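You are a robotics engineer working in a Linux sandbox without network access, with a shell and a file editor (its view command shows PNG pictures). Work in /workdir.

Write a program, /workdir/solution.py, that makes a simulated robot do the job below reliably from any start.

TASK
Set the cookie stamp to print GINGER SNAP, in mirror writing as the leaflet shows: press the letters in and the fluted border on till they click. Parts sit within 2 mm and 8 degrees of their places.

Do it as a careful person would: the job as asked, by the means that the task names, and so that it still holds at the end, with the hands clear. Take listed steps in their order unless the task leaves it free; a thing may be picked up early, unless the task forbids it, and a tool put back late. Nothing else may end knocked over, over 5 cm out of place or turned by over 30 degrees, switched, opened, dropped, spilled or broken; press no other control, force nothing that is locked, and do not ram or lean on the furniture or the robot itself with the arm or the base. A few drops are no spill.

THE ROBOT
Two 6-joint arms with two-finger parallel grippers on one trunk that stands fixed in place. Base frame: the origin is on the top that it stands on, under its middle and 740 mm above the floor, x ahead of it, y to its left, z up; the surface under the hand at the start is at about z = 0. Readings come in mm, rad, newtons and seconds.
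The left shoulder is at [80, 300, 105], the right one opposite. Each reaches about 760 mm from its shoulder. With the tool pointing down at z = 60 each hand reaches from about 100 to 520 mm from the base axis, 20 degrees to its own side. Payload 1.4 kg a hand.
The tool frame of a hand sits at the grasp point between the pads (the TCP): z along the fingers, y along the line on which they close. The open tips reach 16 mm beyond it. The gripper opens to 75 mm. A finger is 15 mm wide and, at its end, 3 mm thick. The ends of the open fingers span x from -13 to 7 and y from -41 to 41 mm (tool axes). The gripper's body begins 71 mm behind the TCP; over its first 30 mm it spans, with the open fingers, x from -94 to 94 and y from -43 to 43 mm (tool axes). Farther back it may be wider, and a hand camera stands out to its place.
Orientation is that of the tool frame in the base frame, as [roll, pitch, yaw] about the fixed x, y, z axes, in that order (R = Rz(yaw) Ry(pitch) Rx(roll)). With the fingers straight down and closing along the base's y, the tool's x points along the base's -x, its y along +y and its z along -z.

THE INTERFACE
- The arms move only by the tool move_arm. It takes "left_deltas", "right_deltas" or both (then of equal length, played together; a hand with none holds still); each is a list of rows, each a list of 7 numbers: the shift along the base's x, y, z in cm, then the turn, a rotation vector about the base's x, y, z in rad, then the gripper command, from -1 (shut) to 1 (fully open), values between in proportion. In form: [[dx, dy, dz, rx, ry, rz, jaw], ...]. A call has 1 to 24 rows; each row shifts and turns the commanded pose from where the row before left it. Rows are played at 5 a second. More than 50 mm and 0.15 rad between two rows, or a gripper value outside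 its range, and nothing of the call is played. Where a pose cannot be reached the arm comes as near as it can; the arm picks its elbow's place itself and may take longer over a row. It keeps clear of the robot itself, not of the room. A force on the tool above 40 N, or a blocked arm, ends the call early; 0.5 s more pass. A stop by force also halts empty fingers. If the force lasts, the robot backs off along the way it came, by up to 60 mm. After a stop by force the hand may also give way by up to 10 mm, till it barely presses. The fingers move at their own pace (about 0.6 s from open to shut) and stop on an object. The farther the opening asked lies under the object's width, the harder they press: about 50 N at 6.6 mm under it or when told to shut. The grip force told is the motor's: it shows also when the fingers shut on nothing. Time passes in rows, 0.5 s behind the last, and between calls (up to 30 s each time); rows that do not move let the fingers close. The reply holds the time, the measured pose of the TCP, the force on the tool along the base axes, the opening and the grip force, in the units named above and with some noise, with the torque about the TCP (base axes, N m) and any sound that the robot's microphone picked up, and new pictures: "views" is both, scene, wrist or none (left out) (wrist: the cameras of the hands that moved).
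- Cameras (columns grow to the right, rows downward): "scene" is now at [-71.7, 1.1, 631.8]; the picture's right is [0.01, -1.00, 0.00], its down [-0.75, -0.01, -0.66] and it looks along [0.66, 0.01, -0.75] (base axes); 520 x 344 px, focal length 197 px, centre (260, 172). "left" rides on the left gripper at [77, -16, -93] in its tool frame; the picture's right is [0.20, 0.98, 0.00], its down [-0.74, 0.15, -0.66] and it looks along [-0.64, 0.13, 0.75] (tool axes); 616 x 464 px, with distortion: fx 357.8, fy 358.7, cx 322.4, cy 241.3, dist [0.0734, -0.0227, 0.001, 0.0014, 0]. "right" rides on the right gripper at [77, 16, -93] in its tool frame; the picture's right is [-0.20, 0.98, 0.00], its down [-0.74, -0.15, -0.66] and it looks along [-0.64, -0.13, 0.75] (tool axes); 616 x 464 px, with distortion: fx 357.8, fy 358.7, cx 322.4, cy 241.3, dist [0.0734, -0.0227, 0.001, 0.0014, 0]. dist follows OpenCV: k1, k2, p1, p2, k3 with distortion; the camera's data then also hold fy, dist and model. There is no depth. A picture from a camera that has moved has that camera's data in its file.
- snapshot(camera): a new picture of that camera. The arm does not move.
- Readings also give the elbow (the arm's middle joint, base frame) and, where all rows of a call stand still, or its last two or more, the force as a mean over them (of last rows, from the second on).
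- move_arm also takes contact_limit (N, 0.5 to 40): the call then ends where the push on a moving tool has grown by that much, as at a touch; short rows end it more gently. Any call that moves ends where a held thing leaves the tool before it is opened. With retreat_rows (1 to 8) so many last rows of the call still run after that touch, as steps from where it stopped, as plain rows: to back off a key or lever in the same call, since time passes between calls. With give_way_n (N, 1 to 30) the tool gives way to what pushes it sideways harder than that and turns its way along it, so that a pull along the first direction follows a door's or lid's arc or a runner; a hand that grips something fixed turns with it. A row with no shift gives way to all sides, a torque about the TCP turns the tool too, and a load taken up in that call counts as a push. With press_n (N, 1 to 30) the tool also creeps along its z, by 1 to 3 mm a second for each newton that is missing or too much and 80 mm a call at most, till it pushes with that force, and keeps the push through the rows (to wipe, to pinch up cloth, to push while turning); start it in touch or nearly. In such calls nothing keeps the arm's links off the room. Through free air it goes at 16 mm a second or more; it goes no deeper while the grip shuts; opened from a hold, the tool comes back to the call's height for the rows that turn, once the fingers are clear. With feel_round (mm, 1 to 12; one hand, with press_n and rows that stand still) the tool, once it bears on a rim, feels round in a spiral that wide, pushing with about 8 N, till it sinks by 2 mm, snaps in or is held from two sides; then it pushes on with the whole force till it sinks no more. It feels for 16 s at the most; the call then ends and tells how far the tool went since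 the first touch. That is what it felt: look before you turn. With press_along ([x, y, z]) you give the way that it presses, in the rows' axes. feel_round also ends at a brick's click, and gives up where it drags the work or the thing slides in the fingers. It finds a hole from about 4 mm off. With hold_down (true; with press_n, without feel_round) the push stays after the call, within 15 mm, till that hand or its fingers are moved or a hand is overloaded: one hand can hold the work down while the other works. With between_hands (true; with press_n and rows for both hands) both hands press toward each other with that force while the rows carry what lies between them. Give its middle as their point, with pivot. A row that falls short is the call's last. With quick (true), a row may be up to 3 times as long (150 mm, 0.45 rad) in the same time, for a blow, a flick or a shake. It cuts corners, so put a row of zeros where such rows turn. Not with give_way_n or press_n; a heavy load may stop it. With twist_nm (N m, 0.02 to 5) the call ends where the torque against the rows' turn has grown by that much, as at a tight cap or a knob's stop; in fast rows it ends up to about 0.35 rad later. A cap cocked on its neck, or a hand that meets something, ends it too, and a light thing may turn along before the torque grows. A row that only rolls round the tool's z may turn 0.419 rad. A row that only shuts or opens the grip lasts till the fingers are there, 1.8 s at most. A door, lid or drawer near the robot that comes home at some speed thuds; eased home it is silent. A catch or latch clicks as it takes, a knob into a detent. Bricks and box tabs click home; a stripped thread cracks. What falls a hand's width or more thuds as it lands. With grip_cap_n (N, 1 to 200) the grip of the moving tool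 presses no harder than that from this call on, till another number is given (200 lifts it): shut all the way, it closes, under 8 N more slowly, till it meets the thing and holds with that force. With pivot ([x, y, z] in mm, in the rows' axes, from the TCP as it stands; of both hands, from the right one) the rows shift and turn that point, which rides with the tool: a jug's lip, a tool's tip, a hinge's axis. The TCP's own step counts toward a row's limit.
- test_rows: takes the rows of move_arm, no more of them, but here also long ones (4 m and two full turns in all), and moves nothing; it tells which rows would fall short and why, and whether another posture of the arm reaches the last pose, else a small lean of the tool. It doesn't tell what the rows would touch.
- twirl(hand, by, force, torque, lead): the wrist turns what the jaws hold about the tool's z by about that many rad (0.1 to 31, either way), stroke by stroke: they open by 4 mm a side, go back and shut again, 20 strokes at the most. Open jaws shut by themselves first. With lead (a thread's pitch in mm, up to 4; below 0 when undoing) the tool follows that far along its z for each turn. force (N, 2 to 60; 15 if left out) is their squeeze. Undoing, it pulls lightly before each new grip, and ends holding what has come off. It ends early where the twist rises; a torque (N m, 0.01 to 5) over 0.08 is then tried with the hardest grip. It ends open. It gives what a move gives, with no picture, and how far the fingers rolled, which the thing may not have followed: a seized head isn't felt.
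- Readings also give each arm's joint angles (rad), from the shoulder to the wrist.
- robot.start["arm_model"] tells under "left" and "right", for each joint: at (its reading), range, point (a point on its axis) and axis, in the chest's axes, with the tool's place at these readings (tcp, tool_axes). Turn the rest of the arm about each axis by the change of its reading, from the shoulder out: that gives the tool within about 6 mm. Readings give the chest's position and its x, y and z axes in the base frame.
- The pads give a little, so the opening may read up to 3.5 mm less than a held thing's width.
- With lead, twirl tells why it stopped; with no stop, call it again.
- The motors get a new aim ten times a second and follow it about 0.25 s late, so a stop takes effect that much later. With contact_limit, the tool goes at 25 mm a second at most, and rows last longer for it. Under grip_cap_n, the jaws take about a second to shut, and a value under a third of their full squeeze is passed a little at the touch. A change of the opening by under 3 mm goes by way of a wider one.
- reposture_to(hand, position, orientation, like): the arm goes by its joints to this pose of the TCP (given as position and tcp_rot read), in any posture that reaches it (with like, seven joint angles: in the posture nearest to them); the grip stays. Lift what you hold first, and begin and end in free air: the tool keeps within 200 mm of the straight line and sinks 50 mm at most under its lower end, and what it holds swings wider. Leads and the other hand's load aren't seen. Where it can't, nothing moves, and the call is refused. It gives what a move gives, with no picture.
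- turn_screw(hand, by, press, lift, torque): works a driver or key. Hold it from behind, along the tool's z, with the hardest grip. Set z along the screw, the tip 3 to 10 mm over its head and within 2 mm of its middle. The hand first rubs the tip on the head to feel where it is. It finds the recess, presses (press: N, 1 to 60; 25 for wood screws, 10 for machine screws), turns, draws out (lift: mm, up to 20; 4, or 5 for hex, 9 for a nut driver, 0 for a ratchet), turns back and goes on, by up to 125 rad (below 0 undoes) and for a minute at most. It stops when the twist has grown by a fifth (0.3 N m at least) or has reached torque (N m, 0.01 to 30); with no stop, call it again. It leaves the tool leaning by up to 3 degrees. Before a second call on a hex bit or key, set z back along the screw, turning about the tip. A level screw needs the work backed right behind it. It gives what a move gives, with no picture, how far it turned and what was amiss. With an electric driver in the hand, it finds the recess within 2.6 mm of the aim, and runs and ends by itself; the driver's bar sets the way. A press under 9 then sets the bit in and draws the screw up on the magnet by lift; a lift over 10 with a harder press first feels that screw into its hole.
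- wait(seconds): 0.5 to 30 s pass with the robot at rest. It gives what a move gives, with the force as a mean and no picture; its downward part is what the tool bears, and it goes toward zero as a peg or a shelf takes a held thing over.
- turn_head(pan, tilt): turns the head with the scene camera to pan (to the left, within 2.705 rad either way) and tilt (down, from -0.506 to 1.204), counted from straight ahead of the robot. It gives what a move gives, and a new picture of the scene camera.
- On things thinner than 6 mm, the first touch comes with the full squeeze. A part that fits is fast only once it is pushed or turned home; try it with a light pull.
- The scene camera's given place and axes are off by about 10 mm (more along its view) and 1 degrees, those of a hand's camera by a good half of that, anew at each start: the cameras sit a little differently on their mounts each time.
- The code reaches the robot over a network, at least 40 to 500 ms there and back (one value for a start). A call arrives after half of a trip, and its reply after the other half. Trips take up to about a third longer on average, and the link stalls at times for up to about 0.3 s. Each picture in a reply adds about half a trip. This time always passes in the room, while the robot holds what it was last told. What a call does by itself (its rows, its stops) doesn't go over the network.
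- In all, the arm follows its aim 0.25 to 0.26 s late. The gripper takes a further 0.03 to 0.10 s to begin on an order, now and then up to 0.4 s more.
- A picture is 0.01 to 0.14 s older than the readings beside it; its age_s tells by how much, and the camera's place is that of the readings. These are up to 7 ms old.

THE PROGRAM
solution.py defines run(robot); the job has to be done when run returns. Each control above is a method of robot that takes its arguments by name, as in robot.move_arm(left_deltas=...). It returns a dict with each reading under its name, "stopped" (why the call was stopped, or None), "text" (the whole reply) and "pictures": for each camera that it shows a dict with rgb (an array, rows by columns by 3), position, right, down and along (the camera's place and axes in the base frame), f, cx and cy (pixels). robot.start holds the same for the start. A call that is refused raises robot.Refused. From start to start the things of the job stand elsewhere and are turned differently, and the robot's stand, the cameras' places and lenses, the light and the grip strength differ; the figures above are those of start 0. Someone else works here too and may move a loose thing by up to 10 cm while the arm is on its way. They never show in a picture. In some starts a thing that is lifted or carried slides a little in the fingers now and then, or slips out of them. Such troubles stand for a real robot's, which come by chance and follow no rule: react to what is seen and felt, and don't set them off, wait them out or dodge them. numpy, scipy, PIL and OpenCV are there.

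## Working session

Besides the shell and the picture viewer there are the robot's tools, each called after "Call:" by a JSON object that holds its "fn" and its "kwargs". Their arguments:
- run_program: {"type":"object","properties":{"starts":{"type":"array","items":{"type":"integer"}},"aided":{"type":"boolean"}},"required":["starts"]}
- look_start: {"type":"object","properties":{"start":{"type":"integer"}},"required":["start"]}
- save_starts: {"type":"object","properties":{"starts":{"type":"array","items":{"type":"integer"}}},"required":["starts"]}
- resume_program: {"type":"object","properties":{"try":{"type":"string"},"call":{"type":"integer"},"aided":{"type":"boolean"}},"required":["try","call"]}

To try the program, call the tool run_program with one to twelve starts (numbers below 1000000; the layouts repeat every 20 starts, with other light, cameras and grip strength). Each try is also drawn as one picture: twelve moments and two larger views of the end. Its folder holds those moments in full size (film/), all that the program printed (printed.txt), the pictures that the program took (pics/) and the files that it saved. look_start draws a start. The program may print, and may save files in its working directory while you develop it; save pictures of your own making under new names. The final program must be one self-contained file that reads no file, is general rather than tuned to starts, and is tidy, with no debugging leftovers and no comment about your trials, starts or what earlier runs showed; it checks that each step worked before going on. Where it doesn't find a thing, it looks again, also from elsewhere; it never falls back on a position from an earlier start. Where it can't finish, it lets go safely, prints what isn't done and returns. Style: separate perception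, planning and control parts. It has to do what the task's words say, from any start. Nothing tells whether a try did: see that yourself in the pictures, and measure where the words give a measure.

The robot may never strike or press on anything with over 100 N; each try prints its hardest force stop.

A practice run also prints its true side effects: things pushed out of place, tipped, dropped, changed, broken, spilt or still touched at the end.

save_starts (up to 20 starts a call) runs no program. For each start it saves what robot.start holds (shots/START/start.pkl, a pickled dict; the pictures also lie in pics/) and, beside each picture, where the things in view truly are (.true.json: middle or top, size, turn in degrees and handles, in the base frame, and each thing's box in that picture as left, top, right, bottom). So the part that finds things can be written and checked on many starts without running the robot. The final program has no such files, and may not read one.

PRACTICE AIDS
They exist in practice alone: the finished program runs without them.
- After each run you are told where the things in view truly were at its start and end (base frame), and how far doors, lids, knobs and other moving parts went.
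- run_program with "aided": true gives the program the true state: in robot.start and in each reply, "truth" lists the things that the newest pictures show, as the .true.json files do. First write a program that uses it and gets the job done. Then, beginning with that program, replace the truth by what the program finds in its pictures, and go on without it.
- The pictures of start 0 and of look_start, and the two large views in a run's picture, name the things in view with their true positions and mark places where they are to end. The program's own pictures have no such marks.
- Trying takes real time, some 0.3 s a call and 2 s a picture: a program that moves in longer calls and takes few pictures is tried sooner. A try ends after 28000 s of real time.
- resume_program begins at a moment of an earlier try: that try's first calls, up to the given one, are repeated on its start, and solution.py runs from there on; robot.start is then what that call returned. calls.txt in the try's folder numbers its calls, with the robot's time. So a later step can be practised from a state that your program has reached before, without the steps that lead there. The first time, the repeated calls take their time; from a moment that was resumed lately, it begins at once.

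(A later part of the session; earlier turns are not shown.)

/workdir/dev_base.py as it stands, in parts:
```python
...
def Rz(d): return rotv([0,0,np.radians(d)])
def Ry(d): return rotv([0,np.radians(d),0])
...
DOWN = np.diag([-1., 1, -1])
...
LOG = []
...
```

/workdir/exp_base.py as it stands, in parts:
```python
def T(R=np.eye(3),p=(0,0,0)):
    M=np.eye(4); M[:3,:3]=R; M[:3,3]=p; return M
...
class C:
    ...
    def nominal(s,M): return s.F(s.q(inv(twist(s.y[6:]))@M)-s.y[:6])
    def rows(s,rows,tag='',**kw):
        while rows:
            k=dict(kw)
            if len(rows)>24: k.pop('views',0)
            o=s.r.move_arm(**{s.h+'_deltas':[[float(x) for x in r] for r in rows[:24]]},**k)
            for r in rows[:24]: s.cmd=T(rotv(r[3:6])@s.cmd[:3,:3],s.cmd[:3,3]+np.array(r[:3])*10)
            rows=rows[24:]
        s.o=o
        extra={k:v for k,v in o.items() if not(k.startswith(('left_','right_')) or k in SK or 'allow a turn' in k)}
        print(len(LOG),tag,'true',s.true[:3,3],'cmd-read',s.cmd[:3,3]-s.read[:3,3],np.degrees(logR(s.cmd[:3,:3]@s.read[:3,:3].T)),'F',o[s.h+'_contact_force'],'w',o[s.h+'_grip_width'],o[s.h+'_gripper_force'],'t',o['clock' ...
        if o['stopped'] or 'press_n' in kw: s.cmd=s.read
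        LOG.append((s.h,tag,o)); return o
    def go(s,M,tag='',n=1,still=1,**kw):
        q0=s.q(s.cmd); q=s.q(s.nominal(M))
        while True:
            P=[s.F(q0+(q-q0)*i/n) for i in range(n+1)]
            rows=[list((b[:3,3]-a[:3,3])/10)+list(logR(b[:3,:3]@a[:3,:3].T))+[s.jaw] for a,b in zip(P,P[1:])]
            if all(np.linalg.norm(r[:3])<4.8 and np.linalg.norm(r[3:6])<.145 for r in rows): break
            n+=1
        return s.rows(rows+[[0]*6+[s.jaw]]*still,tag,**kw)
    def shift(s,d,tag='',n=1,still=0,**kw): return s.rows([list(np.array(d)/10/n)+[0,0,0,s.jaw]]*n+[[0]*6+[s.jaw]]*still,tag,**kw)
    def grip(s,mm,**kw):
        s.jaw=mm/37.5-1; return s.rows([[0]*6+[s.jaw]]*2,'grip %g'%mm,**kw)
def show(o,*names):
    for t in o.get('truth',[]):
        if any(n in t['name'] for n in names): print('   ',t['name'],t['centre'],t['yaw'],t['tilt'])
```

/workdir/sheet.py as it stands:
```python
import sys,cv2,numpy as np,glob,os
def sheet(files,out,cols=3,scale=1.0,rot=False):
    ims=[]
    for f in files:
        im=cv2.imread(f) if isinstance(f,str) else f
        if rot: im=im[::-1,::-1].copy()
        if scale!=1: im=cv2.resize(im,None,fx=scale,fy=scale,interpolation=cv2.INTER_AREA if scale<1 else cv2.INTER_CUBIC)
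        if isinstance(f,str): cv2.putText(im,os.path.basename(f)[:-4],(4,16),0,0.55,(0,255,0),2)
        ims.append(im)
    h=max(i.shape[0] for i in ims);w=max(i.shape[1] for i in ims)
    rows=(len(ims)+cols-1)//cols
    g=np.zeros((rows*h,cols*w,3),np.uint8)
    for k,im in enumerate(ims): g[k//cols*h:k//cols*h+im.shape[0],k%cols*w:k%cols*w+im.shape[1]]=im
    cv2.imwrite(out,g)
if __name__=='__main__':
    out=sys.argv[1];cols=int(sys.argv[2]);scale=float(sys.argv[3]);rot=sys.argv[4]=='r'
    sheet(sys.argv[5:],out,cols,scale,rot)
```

```bash
cd /workdir; cat runs/008_start14/printed.txt | grep -v ' up ' | sed -e 's/cmd-read//' -e 's/cookie stamp block/ST/' -e 's/letter s block/S/'| awk '/^ /{printf "%s", $0; next}{printf "\n%s",$0}' | cut -c1-230
```

```text
0 over true [351.7 113.6  98.1]  [1.3 0.2 2. ] [ 0.3 -0.6 -0.8] F [1.8, -1.1, -0.1] w 44.9 0.1 t 3.9  
1 near true [350.7 114.3  56.4]  [ 2.3 -0.5 -1.4] [ 0.2 -0.5 -0.4] F [1.0, 0.4, 1.1] w 44.9 0.1 t 5.3  
2 down true [351.5 113.5  33.3]  [ 1.6  0.3 -1.3] [ 0.1 -0.4 -0.4] F [0.3, 0.1, 0.8] w 44.9 0.0 t 6.8  
3 grip 0 true [351.6 113.9  32.5]  [ 1.5 -0.1 -0.5] [ 0.1 -0.2 -0.4] F [1.4, -2.1, 4.6] w 18.6 57.9 t 8.2  
4 lift true [353.3 112.7  87.2]  [-0.3  1.3  2.8] [ 0.4  0.1 -0.4] F [-0.5, 0.0, -1.4] w 18.6 57.7 t 9.6  
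5 carry true [328.3 -43.   90.9]  [-2.3  2.9 -0.9] [0.7 0.  0.9] F [-1.9, 2.9, -0.3] w 18.6 57.7 t 11.4  
--- 0 0 0
7 hover true [324.9 -39.4  68.2]  [ 1.1 -1.3  2. ] [-0.7 -1.   0.6] F [3.2, -4.2, 1.3] w 18.6 57.9 t 14.3      S [323.0, -38.0, 47.0] 90.0 2
8 step true [324.6 -39.5  66.2]  [ 1.4 -1.  -4.1] [-0.3 -0.6  0.6] F [2.0, -3.6, 9.5] w 18.6 58.1 t 16.4      ST [345.0, -10.0, 17.0] -90.0 0    S [324.0, -38.0, 46.0] 90.0 1
--- 1.5 0 0
10 hover true [327.  -41.4  71.1]  [ 0.6  0.7 -1.1] [-0.  -0.5  0.4] F [1.6, -1.3, 1.1] w 18.6 58.1 t 19.3      S [326.0, -40.0, 50.0] 90.0 1
11 step true [326.8 -40.3  64.8]  [ 0.7 -0.2 -2.8] [ 0.  -0.3  0.4] F [1.1, -3.8, 7.7] w 18.6 58.6 t 21.5      ST [345.0, -10.0, 17.0] -90.0 0    S [326.0, -40.0, 45.0] 90.0 1
--- 2.5 0 0
13 hover true [327.8 -40.3  70.3]  [ 0.8 -0.3 -0.3] [-0.3 -0.6  0.3] F [1.7, -2.5, 0.6] w 18.6 58.6 t 24.3      S [326.0, -39.0, 49.0] 91.0 1
14 step true [327.7 -40.8  63.8]  [ 0.8  0.4 -1.8] [ 0.  -0.5  0.3] F [0.1, -0.7, 1.0] w 18.6 58.5 t 26.5      ST [345.0, -10.0, 17.0] -90.0 0    S [326.0, -40.0, 43.0] 90.0 1
--- 4 0 0
16 hover true [329.2 -41.6  70.9]  [ 0.8  0.9 -0.9] [-0.1 -0.5  0.2] F [-0.1, -0.1, 0.8] w 18.6 58.0 t 29.4      S [328.0, -41.0, 50.0] 91.0 1
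17 step true [328.5 -40.5  65.2]  [ 1.4 -0.  -3.2] [-0.1 -0.5  0.2] F [-0.2, -2.9, 6.6] w 18.6 57.6 t 31.6      ST [345.0, -10.0, 17.0] -90.0 0    S [327.0, -39.0, 45.0] 91.0 1
--- 0 1.5 0
19 hover true [324.5 -38.2  68.1]  [ 1.5 -0.9  2.1] [-0.5 -1.   0.4] F [2.0, -3.8, 1.6] w 18.6 58.2 t 34.5      S [324.0, -36.0, 47.0] 91.0 2
20 step true [325.  -37.2  66.2]  [ 0.9 -1.8 -4.1] [-0.4 -0.5  0.3] F [1.2, -2.8, 9.7] w 18.6 58.4 t 36.7      ST [345.0, -10.0, 17.0] -90.0 0    S [324.0, -36.0, 46.0] 91.0 1
--- 0 2.5 0
22 hover true [326.2 -38.7  71. ]  [-0.1  0.5 -1. ] [-0.3 -0.3  0.3] F [1.7, -1.4, 0.4] w 18.6 57.8 t 39.6      S [326.0, -37.0, 50.0] 91.0 1
23 step true [325.8 -36.6  66.3]  [ 0.2 -1.4 -4.3] [-0.3 -0.3  0.3] F [0.3, -3.3, 8.8] w 18.6 58.2 t 41.8      ST [345.0, -10.0, 17.0] -90.0 0    S [325.0, -35.0, 46.0] 91.0 1
--- 0 4 0
25 hover true [326.6 -36.6  70.8]  [-0.5 -0.  -0.8] [-0.4 -0.3  0.3] F [1.1, -1.1, 1.6] w 18.6 58.1 t 44.7      S [326.0, -35.0, 50.0] 91.0 1
26 step true [325.4 -35.6  66.2]  [ 0.6 -0.9 -4.2] [-0.3 -0.2  0.2] F [2.2, -3.2, 10.0] w 18.6 57.8 t 46.9      ST [345.0, -10.0, 17.0] -90.0 0    S [325.0, -34.0, 46.0] 91.0 1
--- 0 0 4
28 hover true [326.5 -40.4  71.7]  [-0.4 -0.2 -1.7] [-0.2 -0.   0.7] F [0.5, -0.2, 0.4] w 18.6 57.8 t 49.7      S [326.0, -39.0, 51.0] 94.0 1
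29 step true [326.  -38.5  66. ]  [-0.  -1.9 -4. ] [-0.3 -0.   0.5] F [0.5, -2.6, 9.5] w 18.6 57.8 t 51.9      ST [345.0, -10.0, 17.0] -90.0 0    S [325.0, -37.0, 46.0] 94.0 1
--- 0 0 8
31 hover true [327.3 -40.5  71.8]  [-1.3 -0.2 -1.8] [-0.1  0.2  0.5] F [0.6, -0.6, 0.9] w 18.6 57.4 t 54.7      S [326.0, -39.0, 52.0] 98.0 1
32 step true [326.4 -39.2  65.9]  [-0.5 -1.3 -3.9] [-0.2  0.1  0.4] F [0.6, -3.5, 10.1] w 18.6 58.3 t 57.0      ST [345.0, -10.0, 17.0] -90.0 0    S [326.0, -38.0, 46.0] 98.0 1
--- 0 0 14
34 hover true [327.6 -40.6  70.4]  [-1.6  0.  -0.4] [-0.4  0.1  0.2] F [0.2, -2.3, 0.5] w 18.6 58.0 t 60.1      S [326.0, -39.0, 50.0] 105.0 1
35 step true [326.6 -39.   66. ]  [-0.7 -1.4 -4. ] [-0.3  0.1  0.2] F [1.5, -3.2, 9.8] w 18.6 57.9 t 62.3      ST [345.0, -10.0, 17.0] -90.0 0    S [326.0, -38.0, 46.0] 105.0 1
37 hover true [325.4 -39.1  67.9]  [ 0.6 -1.5  2.3] [-0.8 -0.2 -0.8] F [1.9, -3.1, 2.0] w 18.6 58.0 t 65.3  
38 in true [326.8 -39.3  66.8]  [ -0.8  -1.2 -16.8] [-0.4  0.6 -0.6] F [-2.5, 3.8, -0.3] w 18.6 58.0 t 67.5 stopped in row 6 (left hand): the force on the tool changed by as much as was asked; the commanded pose now lies on the ro
39 rest true [327.4 -41.   66.9]  [-0.6  1.7 -0.1] [ 0.5 -0.1  0. ] F [-1.3, 2.6, 0.1] w 18.6 58.2 t 68.7      ST [345.0, -10.0, 17.0] -90.0 0    S [327.0, -40.0, 46.0] 91.0 1
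40 pull true [327.5 -41.2  70.4]  [-0.6  1.8 -0.6] [ 0.4 -0.   0. ] F [-1.0, 1.7, 0.6] w 18.6 57.8 t 70.3      ST [345.0, -10.0, 17.0] -90.0 0    S [328.0, -40.0, 50.0] 91.0 1
41 pull true [327.2 -41.2  72.6]  [-0.3  1.7  0.2] [ 0.4 -0.   0.1] F [-1.9, 3.2, -0.9] w 18.6 58.3 t 72.0      ST [345.0, -10.0, 17.0] -90.0 0    S [327.0, -39.0, 52.0] 91.0 1
42 pull true [327.2 -41.3  76.3]  [-0.3  1.7 -0.5] [ 0.4 -0.   0.1] F [-1.7, 3.4, 0.1] w 18.6 57.7 t 73.6      ST [345.0, -10.0, 17.0] -90.0 0    S [327.0, -40.0, 56.0] 91.0 1
43 pull true [327.6 -41.2  78.2]  [-0.6  1.6  0.6] [ 0.4 -0.   0.1] F [-2.2, 4.0, -1.4] w 18.6 57.6 t 75.2      ST [345.0, -10.0, 17.0] -90.0 0    S [327.0, -40.0, 58.0] 91.0 1
```

```bash
cd /workdir; cat > e1.py <<'E'
def run(robot):
    A=C(robot,'left',pickle.load(open('/workdir/shots/14/start.pkl','rb'))) if 'arm_model' not in robot.start else C(robot,'left')
    print('arm_model' in robot.start)
    def P(x,y,z,yaw,tau=0): return T(Rz(yaw)@Ry(-tau)@DOWN,[x,y,z])
    A.jaw=-1
    A.cmd=A.nominal(P(326,-40,90,-90))
    for dx,dy,yaw,pn in ((0,2,0,3),(-1,-2,0,3),(3,0,0,3),(0,0,3,3),(0,2,0,10)):
        print('---',dx,dy,yaw)
        A.go(P(326+dx,-40.5+dy,78,-89+yaw),'up',1)
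        o=A.go(P(326+dx,-40.5+dy,70,-89+yaw),'hover',2,views='wrist'); show(o,'letter s')
        o=A.shift([0,0,0],'feel',1,1,views='wrist',press_n=pn,feel_round=4); show(o,'letter s','stamp block')
        for i in range(3):
            o=A.shift([0,0,4],'pull',1,2,views='wrist'); show(o,'letter s','stamp block')
        if o['left_contact_force'][2]<-8: break
    pickle.dump(LOG,open('log.pkl','wb'))
E
cat dev_base.py exp_base.py e1.py > solution.py; head -12 runs/008_start14/calls.txt | cut -c1-150
cat > pp.sh <<'E'
cat $1/printed.txt | grep -v ' up ' | sed -e 's/cmd-read//' -e 's/cookie stamp block/ST/' -e 's/letter \(.\) block/\1/'| awk '/^ /{printf "%s", $0; next}{printf "\n%s",$0}' | cut -c1-${2:-330}
E
```

```text
1 3.9 s move_arm
2 5.3 s move_arm
3 6.8 s move_arm
4 8.2 s move_arm
5 9.6 s move_arm
6 11.4 s move_arm
7 12.7 s move_arm
8 14.3 s move_arm
9 16.4 s move_arm
10 17.8 s move_arm
11 19.3 s move_arm
12 21.5 s move_arm
```

Call:
{"fn": "resume_program", "kwargs": {"try": "008_start14", "call": 6, "aided": true}}

```text
start 14: the program ran to its end; ended at 107 s after 30 calls; force stops 0; side effects: stamp letter is still touched; picture: runs/009_start14/film.png
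truly, at the start (base frame, mm): cookie stamp block middle [345.0, -10.0, 17.0], turned -90.0 degrees; letter g block middle [219.0, 58.0, 13.0], turned -175.0 degrees; letter i block middle [196.0, -296.0, 17.0], turned 114.0 degrees; letter n block middle [324.0, 386.0, 17.0], turned 124.0 degrees; letter g block middle [302.0, -262.0, 17.0], turned -4.0 degrees; letter e block middle [509.0, 271.0, 13.0], turned -62.0 degrees; letter r block middle [247.0, -365.0, 17.0], turned -54.0 degrees; letter s block middle [353.0, 114.0, 13.0], turned 64.0 degrees; letter n block middle [433.0, -133.0, 13.0], turned -125.0 degrees; letter a block middle [465.0, -23.0, 13.0], turned -169.0 degrees; letter p block middle [417.0, 225.0, 17.0], turned 100.0 degrees; fluted border middle [370.0, -286.0, 18.0], turned -83.0 degrees; border pan middle [305.0, -294.0, 6.0], turned -87.0 degrees; letter pan middle [304.0, 297.0, 6.0], turned -89.0 degrees; cookie stamp leaflet middle [593.0, -62.0, 133.0], turned -91.0 degrees
truly, at the end (base frame, mm): cookie stamp block middle [345.0, -10.0, 17.0], turned -90.0 degrees; letter g block middle [219.0, 58.0, 13.0], turned -175.0 degrees; letter i block middle [196.0, -296.0, 17.0], turned 114.0 degrees; letter n block middle [324.0, 386.0, 17.0], turned 124.0 degrees; letter g block middle [302.0, -262.0, 17.0], turned -4.0 degrees; letter r block middle [247.0, -365.0, 17.0], turned -54.0 degrees; letter s block middle [320.0, -39.0, 53.0], turned 91.0 degrees; letter n block middle [433.0, -133.0, 13.0], turned -125.0 degrees; letter a block middle [465.0, -23.0, 13.0], turned -169.0 degrees; fluted border middle [370.0, -286.0, 18.0], turned -83.0 degrees; border pan middle [305.0, -294.0, 6.0], turned -87.0 degrees; cookie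 stamp leaflet middle [593.0, -62.0, 133.0], turned -91.0 degrees; letter pan middle [304.0, 297.0, 6.0], turned -89.0 degrees
] F [-0.6, 0.2, -0.9] w 18.6 57.8 t 61.2  
    letter s block [325.0, -38.0, 47.0] 93.0 2
20 feel true [324.8 -42.4  57.3] cmd-read [ 1.1  2.3 12.6] [1.  0.4 1.3] F [0.9, 0.0, 2.6] w 18.6 58.2 t 76.3 stopped in row 2 (left hand): it sank and bears again, or is held from two sides; the commanded pose is now the measured one {'the left tool went since the first touch': [0.3, -1.2, -9.5], 'heard': 'snap', 'stopped in row 2 (left hand)': 'it sank and bears again, or is held from two sides; the commanded pose is now the measured one'}
    cookie stamp block [345.0, -10.0, 17.0] -90.0 0
    letter s block [326.0, -40.0, 37.0] 93.0 0
21 pull true [325.  -42.3  59.8] cmd-read [-0.2 -0.2  1.5] [0. 0. 0.] F [-1.3, 2.5, -2.3] w 18.6 58.0 t 77.9  {'heard': 'pop'}
    cookie stamp block [345.0, -10.0, 17.0] -90.0 0
    letter s block [326.0, -40.0, 39.0] 93.0 0
22 pull true [325.1 -42.3  64.3] cmd-read [-0.2 -0.3  1. ] [-0.1 -0.1  0.1] F [-1.2, 2.9, -2.5] w 18.6 58.2 t 79.6  
    cookie stamp block [345.0, -10.0, 17.0] -90.0 0
    letter s block [326.0, -41.0, 43.0] 93.0 0
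23 pull true [325.1 -42.8  69.5] cmd-read [-0.2  0.1 -0.2] [-0.  -0.   0.1] F [-0.5, 1.5, -1.2] w 18.6 58.0 t 81.2  
    cookie stamp block [345.0, -10.0, 17.0] -90.0 0
    letter s block [326.0, -41.0, 49.0] 93.0 0
--- 0 2 0
24 up true [324.9 -38.7  78.4] cmd-read [ 1.   0.1 -0.4] [ 0.5  0.1 -0.8] F [-2.2, 2.5, -1.3] w 18.6 58.2 t 82.6  
25 hover true [324.2 -38.1  72.6] cmd-read [ 1.8 -0.6 -2.5] [ 0.  -0.2 -0.6] F [0.6, -0.1, 0.6] w 18.6 58.0 t 84.1  
    letter s block [324.0, -36.0, 52.0] 92.0 1
26 feel true [322.2 -38.5  65.7] cmd-read [3.8 0.2 4.1] [-1.2  1.9  0.7] F [-0.8, 3.0, 5.3] w 18.6 58.2 t 101.9  {'the left tool went since the first touch': [-0.2, -0.6, -0.1]}
    cookie stamp block [345.0, -10.0, 17.0] -90.0 0
    letter s block [324.0, -35.0, 47.0] 90.0 3
27 pull true [321.3 -39.1  66.9] cmd-read [0.9 0.6 2.9] [ 0.5 -0.4 -0.1] F [-1.3, 3.1, 0.0] w 18.6 57.6 t 103.5  
    cookie stamp block [345.0, -10.0, 17.0] -90.0 0
    letter s block [324.0, -36.0, 47.0] 91.0 3
28 pull true [318.7 -40.6  69.2] cmd-read [3.5 1.9 4.7] [ 1.1 -1.4 -0.1] F [-0.8, 2.5, -1.4] w 18.6 57.5 t 105.1  
    cookie stamp block [345.0, -10.0, 17.0] -90.0 0
    letter s block [320.0, -38.0, 49.0] 91.0 1
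29 pull true [318.7 -40.8  73.4] cmd-read [3.5 2.  4.5] [ 1.2 -1.4 -0.1] F [-3.1, 3.6, -1.4] w 18.6 58.0 t 106.7  
    cookie stamp block [345.0, -10.0, 17.0] -90.0 0
    letter s block [320.0, -39.0, 53.0] 91.0 1
```

```bash
cd /workdir; sh pp.sh runs/009_start14 420 | sed -e 's/stopped in row[^{]*{/{/' -e 's/ST \[345.0, -10.0, 17.0\] -90.0 0//'
```

```text
True
--- 0 2 0
1 hover true [325.5 -38.   68.1]  [ 0.5 -0.6  2.1] [-0.5 -0.9  0.6] F [1.6, -3.1, 0.9] w 18.6 57.6 t 14.3      s [324.0, -37.0, 47.0] 90.0 2
2 feel true [327.1 -41.1  57.6]  [-1.2  2.8 12.4] [ 0.4 -0.3  0.4] F [-0.6, 1.3, 0.0] w 18.6 57.8 t 20.4 {'the left tool went since the first touch': [1.3, -3.0, -9.6], 'heard': 'snap', 'stopped in row 2 (left hand)': 'it sank and bears again, or is held from two sides; the commanded pose is no
3 pull true [327.4 -41.5  61.8]  [-0.2  0.3 -0.2] [0. 0. 0.] F [-2.2, 1.7, -1.0] w 18.6 57.9 t 22.0  {'heard': 'pop'}        s [327.0, -41.0, 41.0] 90.0 0
4 pull true [327.4 -41.9  66.2]  [-0.2  0.6 -0.6] [ 0.1  0.1 -0. ] F [-2.7, 3.5, -0.7] w 18.6 58.0 t 23.6          s [327.0, -41.0, 46.0] 90.0 0
5 pull true [328.1 -42.3  70.8]  [-0.8  0.8 -1.2] [ 0.3  0.2 -0. ] F [-2.5, 2.9, -0.6] w 18.6 57.8 t 25.2          s [327.0, -42.0, 50.0] 90.0 0
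--- -1 -2 0
7 hover true [323.6 -41.9  68.5]  [ 1.4 -0.8  1.7] [-0.5 -0.8  0.3] F [1.3, -1.7, 0.1] w 18.6 58.0 t 28.1      s [324.0, -39.0, 47.0] 91.0 2
8 feel true [326.5 -41.8  57.4]  [-1.6 -0.5 12.6] [-0.2 -0.1  0.3] F [0.1, 2.3, -0.5] w 18.6 57.7 t 33.8 {'the left tool went since the first touch': [2.2, -1.1, -9.7], 'heard': 'snap', 'stopped in row 2 (left hand)': 'it sank and bears again, or is held from two sides; the commanded pose is no
9 pull true [326.4 -42.2  61. ]  [0.1 0.3 0.4] [0. 0. 0.] F [-1.2, 1.6, -1.0] w 18.6 58.0 t 35.4  {'heard': 'pop'}        s [326.0, -41.0, 40.0] 91.0 1
10 pull true [327.1 -42.2  66.1]  [-0.5  0.2 -0.7] [ 0.2  0.1 -0.1] F [0.6, -1.2, -0.2] w 18.6 57.9 t 37.0          s [327.0, -41.0, 45.0] 91.0 1
11 pull true [326.7 -43.4  71.1]  [-0.1  1.2 -1.7] [ 0.4  0.2 -0.1] F [-2.4, 3.2, -1.6] w 18.6 57.5 t 38.8          s [327.0, -42.0, 51.0] 91.0 1
--- 3 0 0
13 hover true [329.5 -39.9  71.1]  [-0.4 -0.7 -1.1] [-0.3 -0.2 -0.2] F [0.9, -1.3, 1.3] w 18.6 58.5 t 41.6      s [328.0, -39.0, 50.0] 91.0 1
14 feel true [325.  -43.9  57.7]  [ 4.1  3.7 12.2] [-1.   0.4  0.3] F [0.7, -1.0, 0.0] w 18.6 57.8 t 53.6 {'the left tool went since the first touch': [-2.3, -2.7, -9.5], 'heard': 'snap', 'stopped in row 2 (left hand)': 'it sank and bears again, or is held from two sides; the commanded pose is 
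15 pull true [324.9 -43.6  60.3]  [ 0.1 -0.4  1.4] [-0.1 -0.1 -0. ] F [-0.7, 1.1, -0.6] w 18.6 57.5 t 55.1  {'heard': 'pop'}        s [326.0, -41.0, 39.0] 91.0 2
16 pull true [325.7 -44.5  66.4]  [-0.6  0.4 -0.7] [0.2 0.1 0. ] F [-2.6, 3.0, -0.9] w 18.6 58.1 t 56.7          s [327.0, -42.0, 46.0] 91.0 2
17 pull true [325.8 -45.   69.8]  [-0.7  0.8 -0.1] [0.4 0.2 0. ] F [-1.9, 4.3, -1.5] w 18.6 58.1 t 58.4          s [327.0, -43.0, 49.0] 91.0 2
--- 0 0 3
19 hover true [326.  -39.7  68.1]  [-0.  -0.8  2. ] [-0.5 -0.1  0.5] F [-0.6, 0.2, -0.9] w 18.6 57.8 t 61.2      s [325.0, -38.0, 47.0] 93.0 2
20 feel true [324.8 -42.4  57.3]  [ 1.1  2.3 12.6] [1.  0.4 1.3] F [0.9, 0.0, 2.6] w 18.6 58.2 t 76.3 {'the left tool went since the first touch': [0.3, -1.2, -9.5], 'heard': 'snap', 'stopped in row 2 (left hand)': 'it sank and bears again, or is held from two sides; the commanded pose is now t
21 pull true [325.  -42.3  59.8]  [-0.2 -0.2  1.5] [0. 0. 0.] F [-1.3, 2.5, -2.3] w 18.6 58.0 t 77.9  {'heard': 'pop'}        s [326.0, -40.0, 39.0] 93.0 0
22 pull true [325.1 -42.3  64.3]  [-0.2 -0.3  1. ] [-0.1 -0.1  0.1] F [-1.2, 2.9, -2.5] w 18.6 58.2 t 79.6          s [326.0, -41.0, 43.0] 93.0 0
23 pull true [325.1 -42.8  69.5]  [-0.2  0.1 -0.2] [-0.  -0.   0.1] F [-0.5, 1.5, -1.2] w 18.6 58.0 t 81.2          s [326.0, -41.0, 49.0] 93.0 0
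--- 0 2 0
25 hover true [324.2 -38.1  72.6]  [ 1.8 -0.6 -2.5] [ 0.  -0.2 -0.6] F [0.6, -0.1, 0.6] w 18.6 58.0 t 84.1      s [324.0, -36.0, 52.0] 92.0 1
26 feel true [322.2 -38.5  65.7]  [3.8 0.2 4.1] [-1.2  1.9  0.7] F [-0.8, 3.0, 5.3] w 18.6 58.2 t 101.9  {'the left tool went since the first touch': [-0.2, -0.6, -0.1]}        s [324.0, -35.0, 47.0] 90.0 3
27 pull true [321.3 -39.1  66.9]  [0.9 0.6 2.9] [ 0.5 -0.4 -0.1] F [-1.3, 3.1, 0.0] w 18.6 57.6 t 103.5          s [324.0, -36.0, 47.0] 91.0 3
28 pull true [318.7 -40.6  69.2]  [3.5 1.9 4.7] [ 1.1 -1.4 -0.1] F [-0.8, 2.5, -1.4] w 18.6 57.5 t 105.1          s [320.0, -38.0, 49.0] 91.0 1
29 pull true [318.7 -40.8  73.4]  [3.5 2.  4.5] [ 1.2 -1.4 -0.1] F [-3.1, 3.6, -1.4] w 18.6 58.0 t 106.7          s [320.0, -39.0, 53.0] 91.0 1
```

```bash
cd /workdir; cat > e1.py <<'E'
def run(robot):
    A=C(robot,'right')
    def P(x,y,z,yaw,tau=0): return T(Rz(yaw)@Ry(-tau)@DOWN,[x,y,z])
    A.jaw=24/37.5-1
    B=T(Rz(7),[370,-286,32]); G=P(0,-68.2,0,0)
    up=lambda z:T(np.eye(3),[0,0,z])
    A.go(up(70)@B@G,'over')
    o=A.go(up(30)@B@G,'near',2,views='wrist'); show(o,'fluted')
    o=A.go(up(2)@B@G,'down',2,views='wrist'); show(o,'fluted')
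    o=A.grip(0,views='wrist'); show(o,'fluted')
    o=A.go(up(60)@B@G,'lift',3,views='wrist'); show(o,'fluted')
    S=T(np.eye(3),[345,-10,52])
    o=A.go(up(45)@S@G,'carry',views='wrist'); show(o,'fluted','stamp block')
    o=A.go(up(20)@S@G,'hover',3,views='wrist'); show(o,'fluted','stamp block')
    o=A.go(up(16)@S@G,'hover',1,views='both'); show(o,'fluted','stamp block')
    o=A.shift([0,0,0],'feel',1,1,views='both',press_n=3,feel_round=4); show(o,'fluted','stamp block')
    pickle.dump(LOG,open('log.pkl','wb'))
E
cat dev_base.py exp_base.py e1.py > solution.py
```

```text
(no output)
```

Call:
{"fn": "run_program", "kwargs": {"starts": [14], "aided": true}}

```text
start 14: the program ran to its end; ended at 21 s after 9 calls; force stops 0; side effects: stamp border is still touched; picture: runs/010_start14/film.png
truly, at the start (base frame, mm): cookie stamp block middle [345.0, -10.0, 17.0], turned -90.0 degrees; letter g block middle [219.0, 58.0, 13.0], turned -175.0 degrees; letter i block middle [196.0, -296.0, 17.0], turned 114.0 degrees; letter n block middle [324.0, 386.0, 17.0], turned 124.0 degrees; letter g block middle [302.0, -262.0, 17.0], turned -4.0 degrees; letter e block middle [509.0, 271.0, 13.0], turned -62.0 degrees; letter r block middle [247.0, -365.0, 17.0], turned -54.0 degrees; letter s block middle [353.0, 114.0, 13.0], turned 64.0 degrees; letter n block middle [433.0, -133.0, 13.0], turned -125.0 degrees; letter a block middle [465.0, -23.0, 13.0], turned -169.0 degrees; letter p block middle [417.0, 225.0, 17.0], turned 100.0 degrees; fluted border middle [370.0, -286.0, 18.0], turned -83.0 degrees; border pan middle [305.0, -294.0, 6.0], turned -87.0 degrees; letter pan middle [304.0, 297.0, 6.0], turned -89.0 degrees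; cookie stamp leaflet middle [593.0, -62.0, 133.0], turned -91.0 degrees
truly, at the end (base frame, mm): cookie stamp block middle [345.0, -10.0, 17.0], turned -90.0 degrees; letter g block middle [219.0, 58.0, 13.0], turned -175.0 degrees; letter i block middle [196.0, -296.0, 17.0], turned 114.0 degrees; letter n block middle [324.0, 386.0, 17.0], turned 124.0 degrees; letter g block middle [302.0, -262.0, 17.0], turned -4.0 degrees; letter e block middle [509.0, 271.0, 13.0], turned -62.0 degrees; letter s block middle [353.0, 114.0, 13.0], turned 64.0 degrees; letter n block middle [433.0, -133.0, 13.0], turned -125.0 degrees; letter a block middle [465.0, -23.0, 13.0], turned -169.0 degrees; letter p block middle [417.0, 225.0, 17.0], turned 100.0 degrees; fluted border middle [345.0, -10.0, 37.0], turned -90.0 degrees; letter pan middle [304.0, 297.0, 6.0], turned -89.0 degrees; border pan middle [305.0, -294.0, 6.0], turned -87.0 degrees; cookie stamp leaflet middle [593.0, -62.0, 133.0], turned -91.0 degrees
0 over true [ 377.2 -354.4  101.8] cmd-read [1.1 0.7 0.2] [ 0.5 -0.7  1. ] F [1.2, -0.7, -0.1] w 24.0 0.2 t 1.3  
1 near true [ 377.2 -354.6   65.1] cmd-read [ 1.2  0.9 -3.1] [ 0.3 -0.2  0.3] F [-0.7, -0.4, -0.4] w 24.0 0.1 t 2.7  
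    fluted border [370.0, -286.0, 18.0] -83.0 0
2 down true [ 376.7 -354.8   36.3] cmd-read [ 1.6  1.1 -2.4] [ 0.3 -0.2  0.3] F [0.0, 0.7, 2.0] w 24.0 0.0 t 4.3  
    fluted border [370.0, -286.0, 18.0] -83.0 0
3 grip 0 true [ 377.  -355.    35.9] cmd-read [ 1.3  1.3 -2. ] [ 0.3 -0.1  0.4] F [-1.7, 0.8, 1.9] w 2.7 57.9 t 5.9  
    fluted border [369.0, -287.0, 18.0] -83.0 0
4 lift true [ 381.5 -354.9   90. ] cmd-read [-3.2  1.3  2. ] [0.3 0.1 0.3] F [-0.7, 0.7, -1.2] w 2.3 58.2 t 7.7  
    fluted border [373.0, -287.0, 72.0] -82.0 0
5 carry true [346.4 -78.7  96.2] cmd-read [-1.5  0.5  0.9] [-0.3  0.4 -0.7] F [-1.9, -1.5, -1.2] w 2.3 58.0 t 10.3  
    cookie stamp block [345.0, -10.0, 17.0] -90.0 0
    fluted border [343.0, -11.0, 81.0] -88.0 1
6 hover true [343.3 -80.7  72.6] cmd-read [ 1.7  2.5 -0.6] [ 0.1 -0.3 -0.4] F [-0.3, -0.3, 0.4] w 2.3 57.9 t 12.1  
    cookie stamp block [345.0, -10.0, 17.0] -90.0 0
    fluted border [340.0, -12.0, 57.0] -89.0 0
7 hover true [344.3 -80.2  69.6] cmd-read [ 0.7  2.1 -1.6] [ 0.1 -0.2 -0.3] F [-0.4, -0.3, 1.2] w 2.3 58.7 t 13.5  
    cookie stamp block [345.0, -10.0, 17.0] -90.0 0
    fluted border [341.0, -12.0, 54.0] -89.0 0
8 feel true [345.9 -78.8  52.1] cmd-read [-1.1  0.2 16. ] [-0.7  0.5  0.7] F [0.1, -0.1, 1.7] w 2.3 57.8 t 20.2 stopped in row 2 (right hand): it sank and bears again, or is held from two sides; the commanded pose is now the measured one {'the right tool went since the first touch': [2.5, 1.4, -11.4], 'stopped in row 2 (right hand)': 'it sank and bears again, or is held from two sides; the commanded pose is now the measured one'}
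    cookie stamp block [345.0, -10.0, 17.0] -90.0 0
    fluted border [345.0, -10.0, 37.0] -90.0 1
```

```bash
cd /workdir; sh pp.sh runs/010_start14 520;  python sheet.py tmp/a.png 3 1 r $(ls runs/010_start14/pics/*_right.png | tail -6)
```

```text
0 over true [ 377.2 -354.4  101.8]  [1.1 0.7 0.2] [ 0.5 -0.7  1. ] F [1.2, -0.7, -0.1] w 24.0 0.2 t 1.3  
1 near true [ 377.2 -354.6   65.1]  [ 1.2  0.9 -3.1] [ 0.3 -0.2  0.3] F [-0.7, -0.4, -0.4] w 24.0 0.1 t 2.7      fluted border [370.0, -286.0, 18.0] -83.0 0
2 down true [ 376.7 -354.8   36.3]  [ 1.6  1.1 -2.4] [ 0.3 -0.2  0.3] F [0.0, 0.7, 2.0] w 24.0 0.0 t 4.3      fluted border [370.0, -286.0, 18.0] -83.0 0
3 grip 0 true [ 377.  -355.    35.9]  [ 1.3  1.3 -2. ] [ 0.3 -0.1  0.4] F [-1.7, 0.8, 1.9] w 2.7 57.9 t 5.9      fluted border [369.0, -287.0, 18.0] -83.0 0
4 lift true [ 381.5 -354.9   90. ]  [-3.2  1.3  2. ] [0.3 0.1 0.3] F [-0.7, 0.7, -1.2] w 2.3 58.2 t 7.7      fluted border [373.0, -287.0, 72.0] -82.0 0
5 carry true [346.4 -78.7  96.2]  [-1.5  0.5  0.9] [-0.3  0.4 -0.7] F [-1.9, -1.5, -1.2] w 2.3 58.0 t 10.3      ST [345.0, -10.0, 17.0] -90.0 0    fluted border [343.0, -11.0, 81.0] -88.0 1
6 hover true [343.3 -80.7  72.6]  [ 1.7  2.5 -0.6] [ 0.1 -0.3 -0.4] F [-0.3, -0.3, 0.4] w 2.3 57.9 t 12.1      ST [345.0, -10.0, 17.0] -90.0 0    fluted border [340.0, -12.0, 57.0] -89.0 0
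7 hover true [344.3 -80.2  69.6]  [ 0.7  2.1 -1.6] [ 0.1 -0.2 -0.3] F [-0.4, -0.3, 1.2] w 2.3 58.7 t 13.5      ST [345.0, -10.0, 17.0] -90.0 0    fluted border [341.0, -12.0, 54.0] -89.0 0
8 feel true [345.9 -78.8  52.1]  [-1.1  0.2 16. ] [-0.7  0.5  0.7] F [0.1, -0.1, 1.7] w 2.3 57.8 t 20.2 stopped in row 2 (right hand): it sank and bears again, or is held from two sides; the commanded pose is now the measured one {'the right tool went since the first touch': [2.5, 1.4, -11.4], 'stopped in row 2 (right hand)': 'it sank and bears again, or is held from two sides; the commanded pose is now the measured one'}    ST [345.0, -10.0, 17.0] -90.0 0    fluted border [345.0, -10.0, 37.0] -90.0 1
```

View /workdir/tmp/a.png

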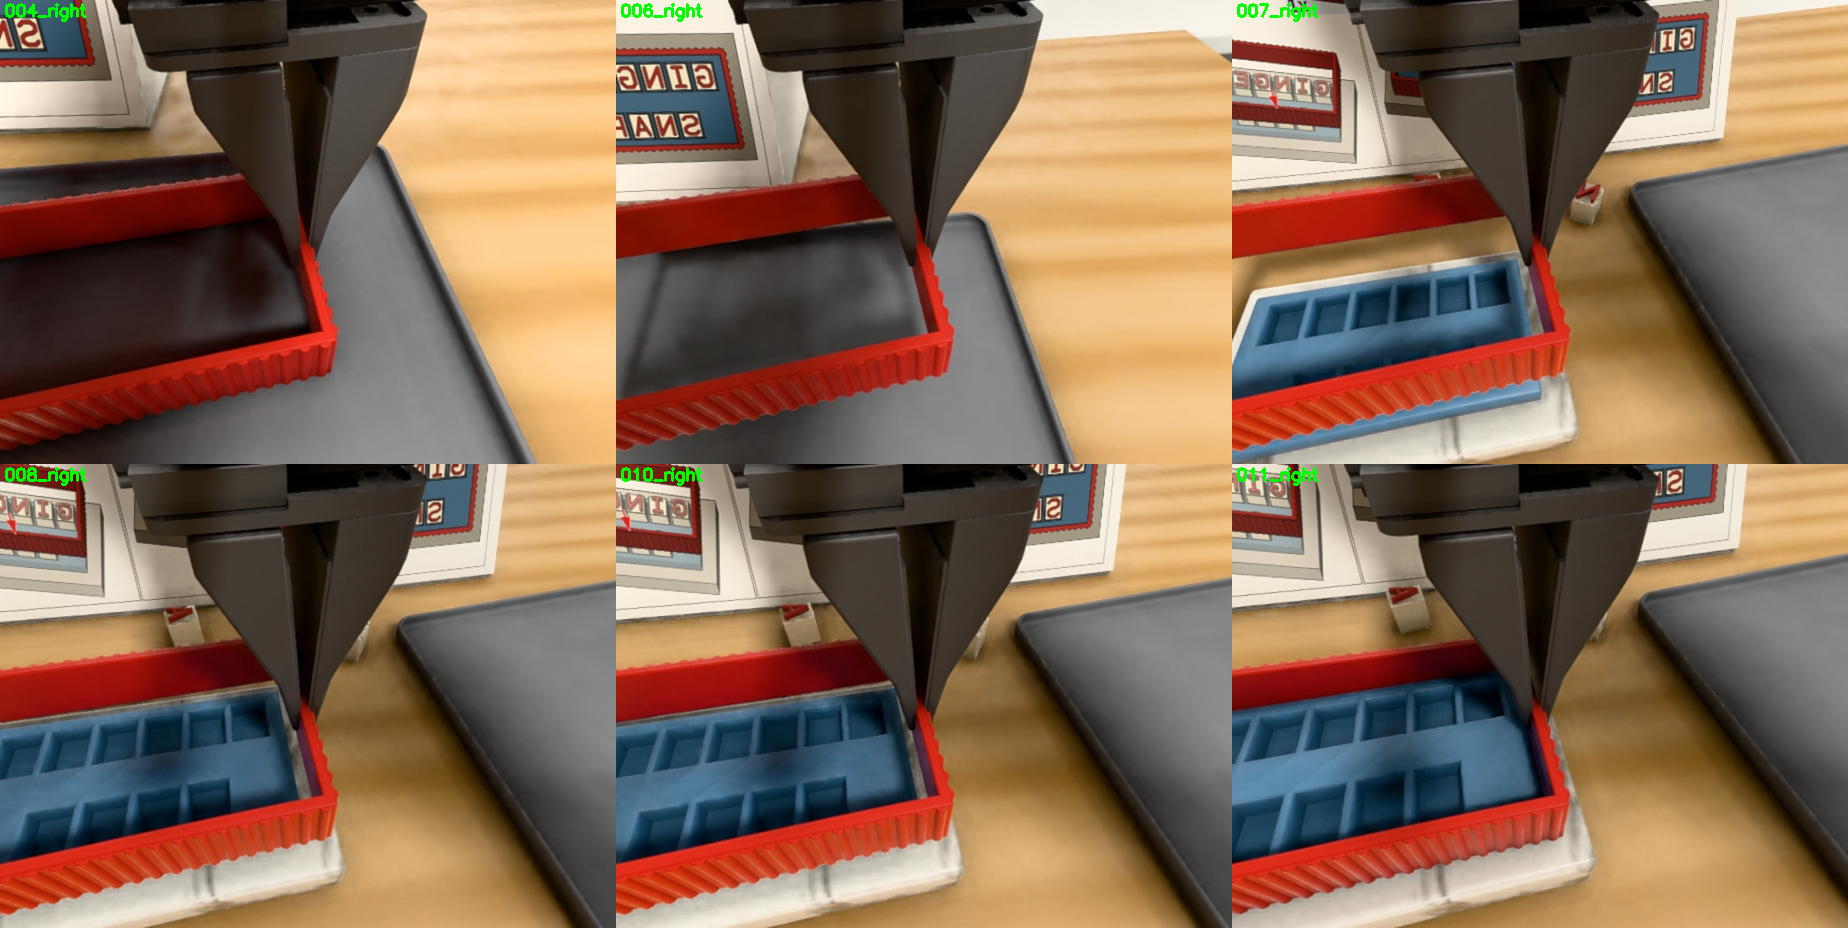

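```bash
cd /workdir; cat > e1.py <<'E'
def run(robot):
    A=C(robot,'right'); A.jaw=-1
    def P(x,y,z,yaw,tau=0): return T(Rz(yaw)@Ry(-tau)@DOWN,[x,y,z])
    for i in range(6):
        o=A.shift([0,0,-1.5],'press',1,1,views='wrist' if i in (2,5) else 'none'); show(o,'fluted','stamp block')
        if 'heard' in o: break
    o=A.shift([0,0,1.5*i],'relax',1,1)
    o=A.grip(16,views='wrist'); show(o,'fluted','stamp block')
    o=A.shift([0,0,30],'off',2,1,views='wrist'); show(o,'fluted','stamp block')
    A.grip(0)
    for x,y,yaw in ((345+37,-10,90),(345-37,-10,90),(345,-10+68,0)):
        A.go(P(x,y,90,90-yaw),'over')
        A.go(P(x,y,72,90-yaw),'over')
        o=A.shift([0,0,-15],'push',5,0,contact_limit=15,views='wrist'); show(o,'fluted','stamp block')
        o=A.shift([0,0,25],'off',2,1)
    pickle.dump(LOG,open('log.pkl','wb'))
E
cat dev_base.py exp_base.py e1.py > solution.py
```

```text
(no output)
```

Call:
{"fn": "resume_program", "kwargs": {"try": "010_start14", "call": 9, "aided": true}}

```text
start 14: the program crashed; ended at 46 s after 18 calls; force stops 0; side effects: none; picture: runs/011_start14/film.png
truly, at the start (base frame, mm): cookie stamp block middle [345.0, -10.0, 17.0], turned -90.0 degrees; letter g block middle [219.0, 58.0, 13.0], turned -175.0 degrees; letter i block middle [196.0, -296.0, 17.0], turned 114.0 degrees; letter n block middle [324.0, 386.0, 17.0], turned 124.0 degrees; letter g block middle [302.0, -262.0, 17.0], turned -4.0 degrees; letter e block middle [509.0, 271.0, 13.0], turned -62.0 degrees; letter r block middle [247.0, -365.0, 17.0], turned -54.0 degrees; letter s block middle [353.0, 114.0, 13.0], turned 64.0 degrees; letter n block middle [433.0, -133.0, 13.0], turned -125.0 degrees; letter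 a block middle [465.0, -23.0, 13.0], turned -169.0 degrees; letter p block middle [417.0, 225.0, 17.0], turned 100.0 degrees; fluted border middle [370.0, -286.0, 18.0], turned -83.0 degrees; border pan middle [305.0, -294.0, 6.0], turned -87.0 degrees; letter pan middle [304.0, 297.0, 6.0], turned -89.0 degrees; cookie stamp leaflet middle [593.0, -62.0, 133.0], turned -91.0 degrees
truly, at the end (base frame, mm): cookie stamp block middle [345.0, -10.0, 17.0], turned -90.0 degrees; letter g block middle [219.0, 58.0, 13.0], turned -175.0 degrees; letter i block middle [196.0, -296.0, 17.0], turned 114.0 degrees; letter n block middle [324.0, 386.0, 17.0], turned 124.0 degrees; letter g block middle [302.0, -262.0, 17.0], turned -4.0 degrees; letter e block middle [509.0, 271.0, 13.0], turned -62.0 degrees; letter s block middle [353.0, 114.0, 13.0], turned 64.0 degrees; letter n block middle [433.0, -133.0, 13.0], turned -125.0 degrees; letter p block middle [417.0, 225.0, 17.0], turned 100.0 degrees; fluted border middle [345.0, -10.0, 36.0], turned -90.0 degrees; letter pan middle [304.0, 297.0, 6.0], turned -89.0 degrees; cookie stamp leaflet middle [593.0, -62.0, 133.0], turned -91.0 degrees; border pan middle [305.0, -294.0, 6.0], turned -87.0 degrees
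-0.7 -0.2] F [3.3, 2.1, 0.4] w 0.2 44.4 t 36.6  
12 push true [376.5 -17.   63.7] cmd-read [ 5.   6.4 -6.8] [-0.4 -0.2 -0.2] F [0.7, -1.1, 11.9] w 0.2 44.6 t 38.5  {'heard': 'snap'}
    cookie stamp block [345.0, -10.0, 17.0] -90.0 0
    fluted border [345.0, -10.0, 36.0] -90.0 0
13 off true [379.5 -15.   81.7] cmd-read [2.4 5.  0.3] [-0.9  0.4 -0.2] F [-3.9, -2.7, -0.8] w 0.2 44.3 t 40.1  
14 over true [303.  -18.3  89.6] cmd-read [4.9 8.1 0.4] [ 0.1 -0.6 -0.5] F [1.5, 2.0, 1.3] w 0.2 44.0 t 41.5  
15 over true [304.  -17.5  73.5] cmd-read [ 3.9  7.4 -1.5] [-0.2 -0.2 -0.3] F [0.9, 0.2, 0.3] w 0.2 44.0 t 42.7  
16 push true [303.5 -17.3  63.5] cmd-read [ 4.3  6.9 -6.5] [-0.6 -0.2 -0.3] F [2.6, 0.8, 15.5] w 0.2 45.0 t 44.5  
    cookie stamp block [345.0, -10.0, 17.0] -90.0 0
    fluted border [345.0, -10.0, 36.0] -90.0 0
17 off true [306.  -14.9  80.6] cmd-read [2.  5.1 1.4] [-0.8  0.3 -0.3] F [-0.8, -2.2, -1.4] w 0.2 44.5 t 46.1  
  r = _umath_linalg.det(a, signature=signature)
Traceback (most recent call last):
  File "solution.py", line 182, in run
    A.go(P(x,y,90,90-yaw),'over')
    ~~~~^^^^^^^^^^^^^^^^^^^^^^^^^
  File "solution.py", line 161, in go
    rows=[list((b[:3,3]-a[:3,3])/10)+list(logR(b[:3,:3]@a[:3,:3].T))+[s.jaw] for a,b in zip(P,P[1:])]
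                                          ~~~~^^^^^^^^^^^^^^^^^^^^^
  File "solution.py", line 9, in logR
    def logR(R): return Rot.from_matrix(R).as_rotvec()
                        ~~~~~~~~~~~~~~~^^^
  File "scipy/spatial/transform/_rotation.pyx", line 1159, in scipy.spatial.transform._rotation.Rotation.from_matrix
numpy.linalg.LinAlgError: SVD did not converge
```

```bash
cd /workdir; sh pp.sh runs/011_start14 620 | sed -e 's/stopped in row[^{]*{/{/' -e "s/'stopped in row[^}]*}//" -e 's/ST \[345.0, -10.0, 17.0\] -90.0 0//'
```

```text
0 press true [346.  -79.   51.8]  [-0.1  0.2 -1.3] [0. 0. 0.] F [0.4, 0.4, 1.2] w 2.6 57.7 t 21.8          fluted border [345.0, -10.0, 37.0] -90.0 1
1 press true [345.9 -79.2  51.5]  [ 0.   0.4 -2.5] [0. 0. 0.] F [2.7, 0.9, 5.8] w 2.6 58.1 t 23.0          fluted border [345.0, -10.0, 37.0] -90.0 1
2 press true [345.3 -78.9  51.2]  [ 0.6  0.  -3.7] [-0.3 -0.1  0. ] F [4.2, 1.2, 9.7] w 2.6 57.9 t 24.2          fluted border [345.0, -11.0, 37.0] -90.0 1
3 press true [345.2 -79.   50.9]  [ 0.7  0.1 -4.9] [-0.4 -0.3  0.1] F [4.1, 1.1, 11.7] w 2.6 57.7 t 25.6          fluted border [345.0, -11.0, 38.0] -90.0 1
4 press true [345.1 -79.   50.8]  [ 0.8  0.1 -6.3] [-0.5 -0.3  0.1] F [4.5, 1.3, 11.8] w 2.6 58.1 t 26.9          fluted border [345.0, -10.0, 38.0] -90.0 1
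5 press true [344.9 -78.8  50.4]  [ 1.  -0.1 -7.4] [-0.5 -0.3  0.1] F [5.4, 0.9, 16.3] w 2.6 58.3 t 28.1          fluted border [345.0, -10.0, 38.0] -90.0 1
6 relax true [345.9 -78.2  52.2]  [ 0.  -0.6 -1.7] [-0.4 -0.1  0. ] F [-1.4, -2.5, -0.2] w 2.6 57.9 t 29.5  
7 grip 16 true [345.8 -78.2  52.2]  [ 0.1 -0.6 -1.7] [-0.4 -0.1  0. ] F [-1.4, -1.5, 0.9] w 16.7 0.1 t 30.9          fluted border [345.0, -10.0, 37.0] -90.0 0
8 off true [347.9 -77.2  77.9]  [-1.6 -0.9  2.5] [-0.1 -0.4  0. ] F [1.1, 0.3, -1.9] w 16.7 0.1 t 32.5          fluted border [345.0, -10.0, 37.0] -90.0 0
9 grip 0 true [346.9 -77.6  78.7]  [-0.6 -0.5  1.7] [-0.3 -0.4  0.1] F [2.5, 1.2, 1.1] w 0.2 44.3 t 34.1  
10 over true [384.4 -10.2  89.9]  [-2.7 -0.   0.2] [-1.6  1.3 -0.5] F [-2.9, -0.5, -0.8] w 0.2 44.5 t 35.4  {'right hand out of reach, approached as far as the arm can': 'row 2 (row 2: joint 4 at its end (1 is at the shoulder); short by 6.0 mm and 0.0 rad)'}
11 over true [377.2 -16.2  69.4]  [4.5 5.9 2.4] [ 0.1 -0.7 -0.2] F [3.3, 2.1, 0.4] w 0.2 44.4 t 36.6  
12 push true [376.5 -17.   63.7]  [ 5.   6.4 -6.8] [-0.4 -0.2 -0.2] F [0.7, -1.1, 11.9] w 0.2 44.6 t 38.5  {'heard': 'snap'}        fluted border [345.0, -10.0, 36.0] -90.0 0
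13 off true [379.5 -15.   81.7]  [2.4 5.  0.3] [-0.9  0.4 -0.2] F [-3.9, -2.7, -0.8] w 0.2 44.3 t 40.1  
14 over true [303.  -18.3  89.6]  [4.9 8.1 0.4] [ 0.1 -0.6 -0.5] F [1.5, 2.0, 1.3] w 0.2 44.0 t 41.5  
15 over true [304.  -17.5  73.5]  [ 3.9  7.4 -1.5] [-0.2 -0.2 -0.3] F [0.9, 0.2, 0.3] w 0.2 44.0 t 42.7  
16 push true [303.5 -17.3  63.5]  [ 4.3  6.9 -6.5] [-0.6 -0.2 -0.3] F [2.6, 0.8, 15.5] w 0.2 45.0 t 44.5          fluted border [345.0, -10.0, 36.0] -90.0 0
17 off true [306.  -14.9  80.6]  [2.  5.1 1.4] [-0.8  0.3 -0.3] F [-0.8, -2.2, -1.4] w 0.2 44.5 t 46.1  
numpy/linalg/_linalg.py:2431: RuntimeWarning: invalid value encountered in det  r = _umath_linalg.det(a, signature=signature)
numpy.linalg.LinAlgError: SVD did not converge
```

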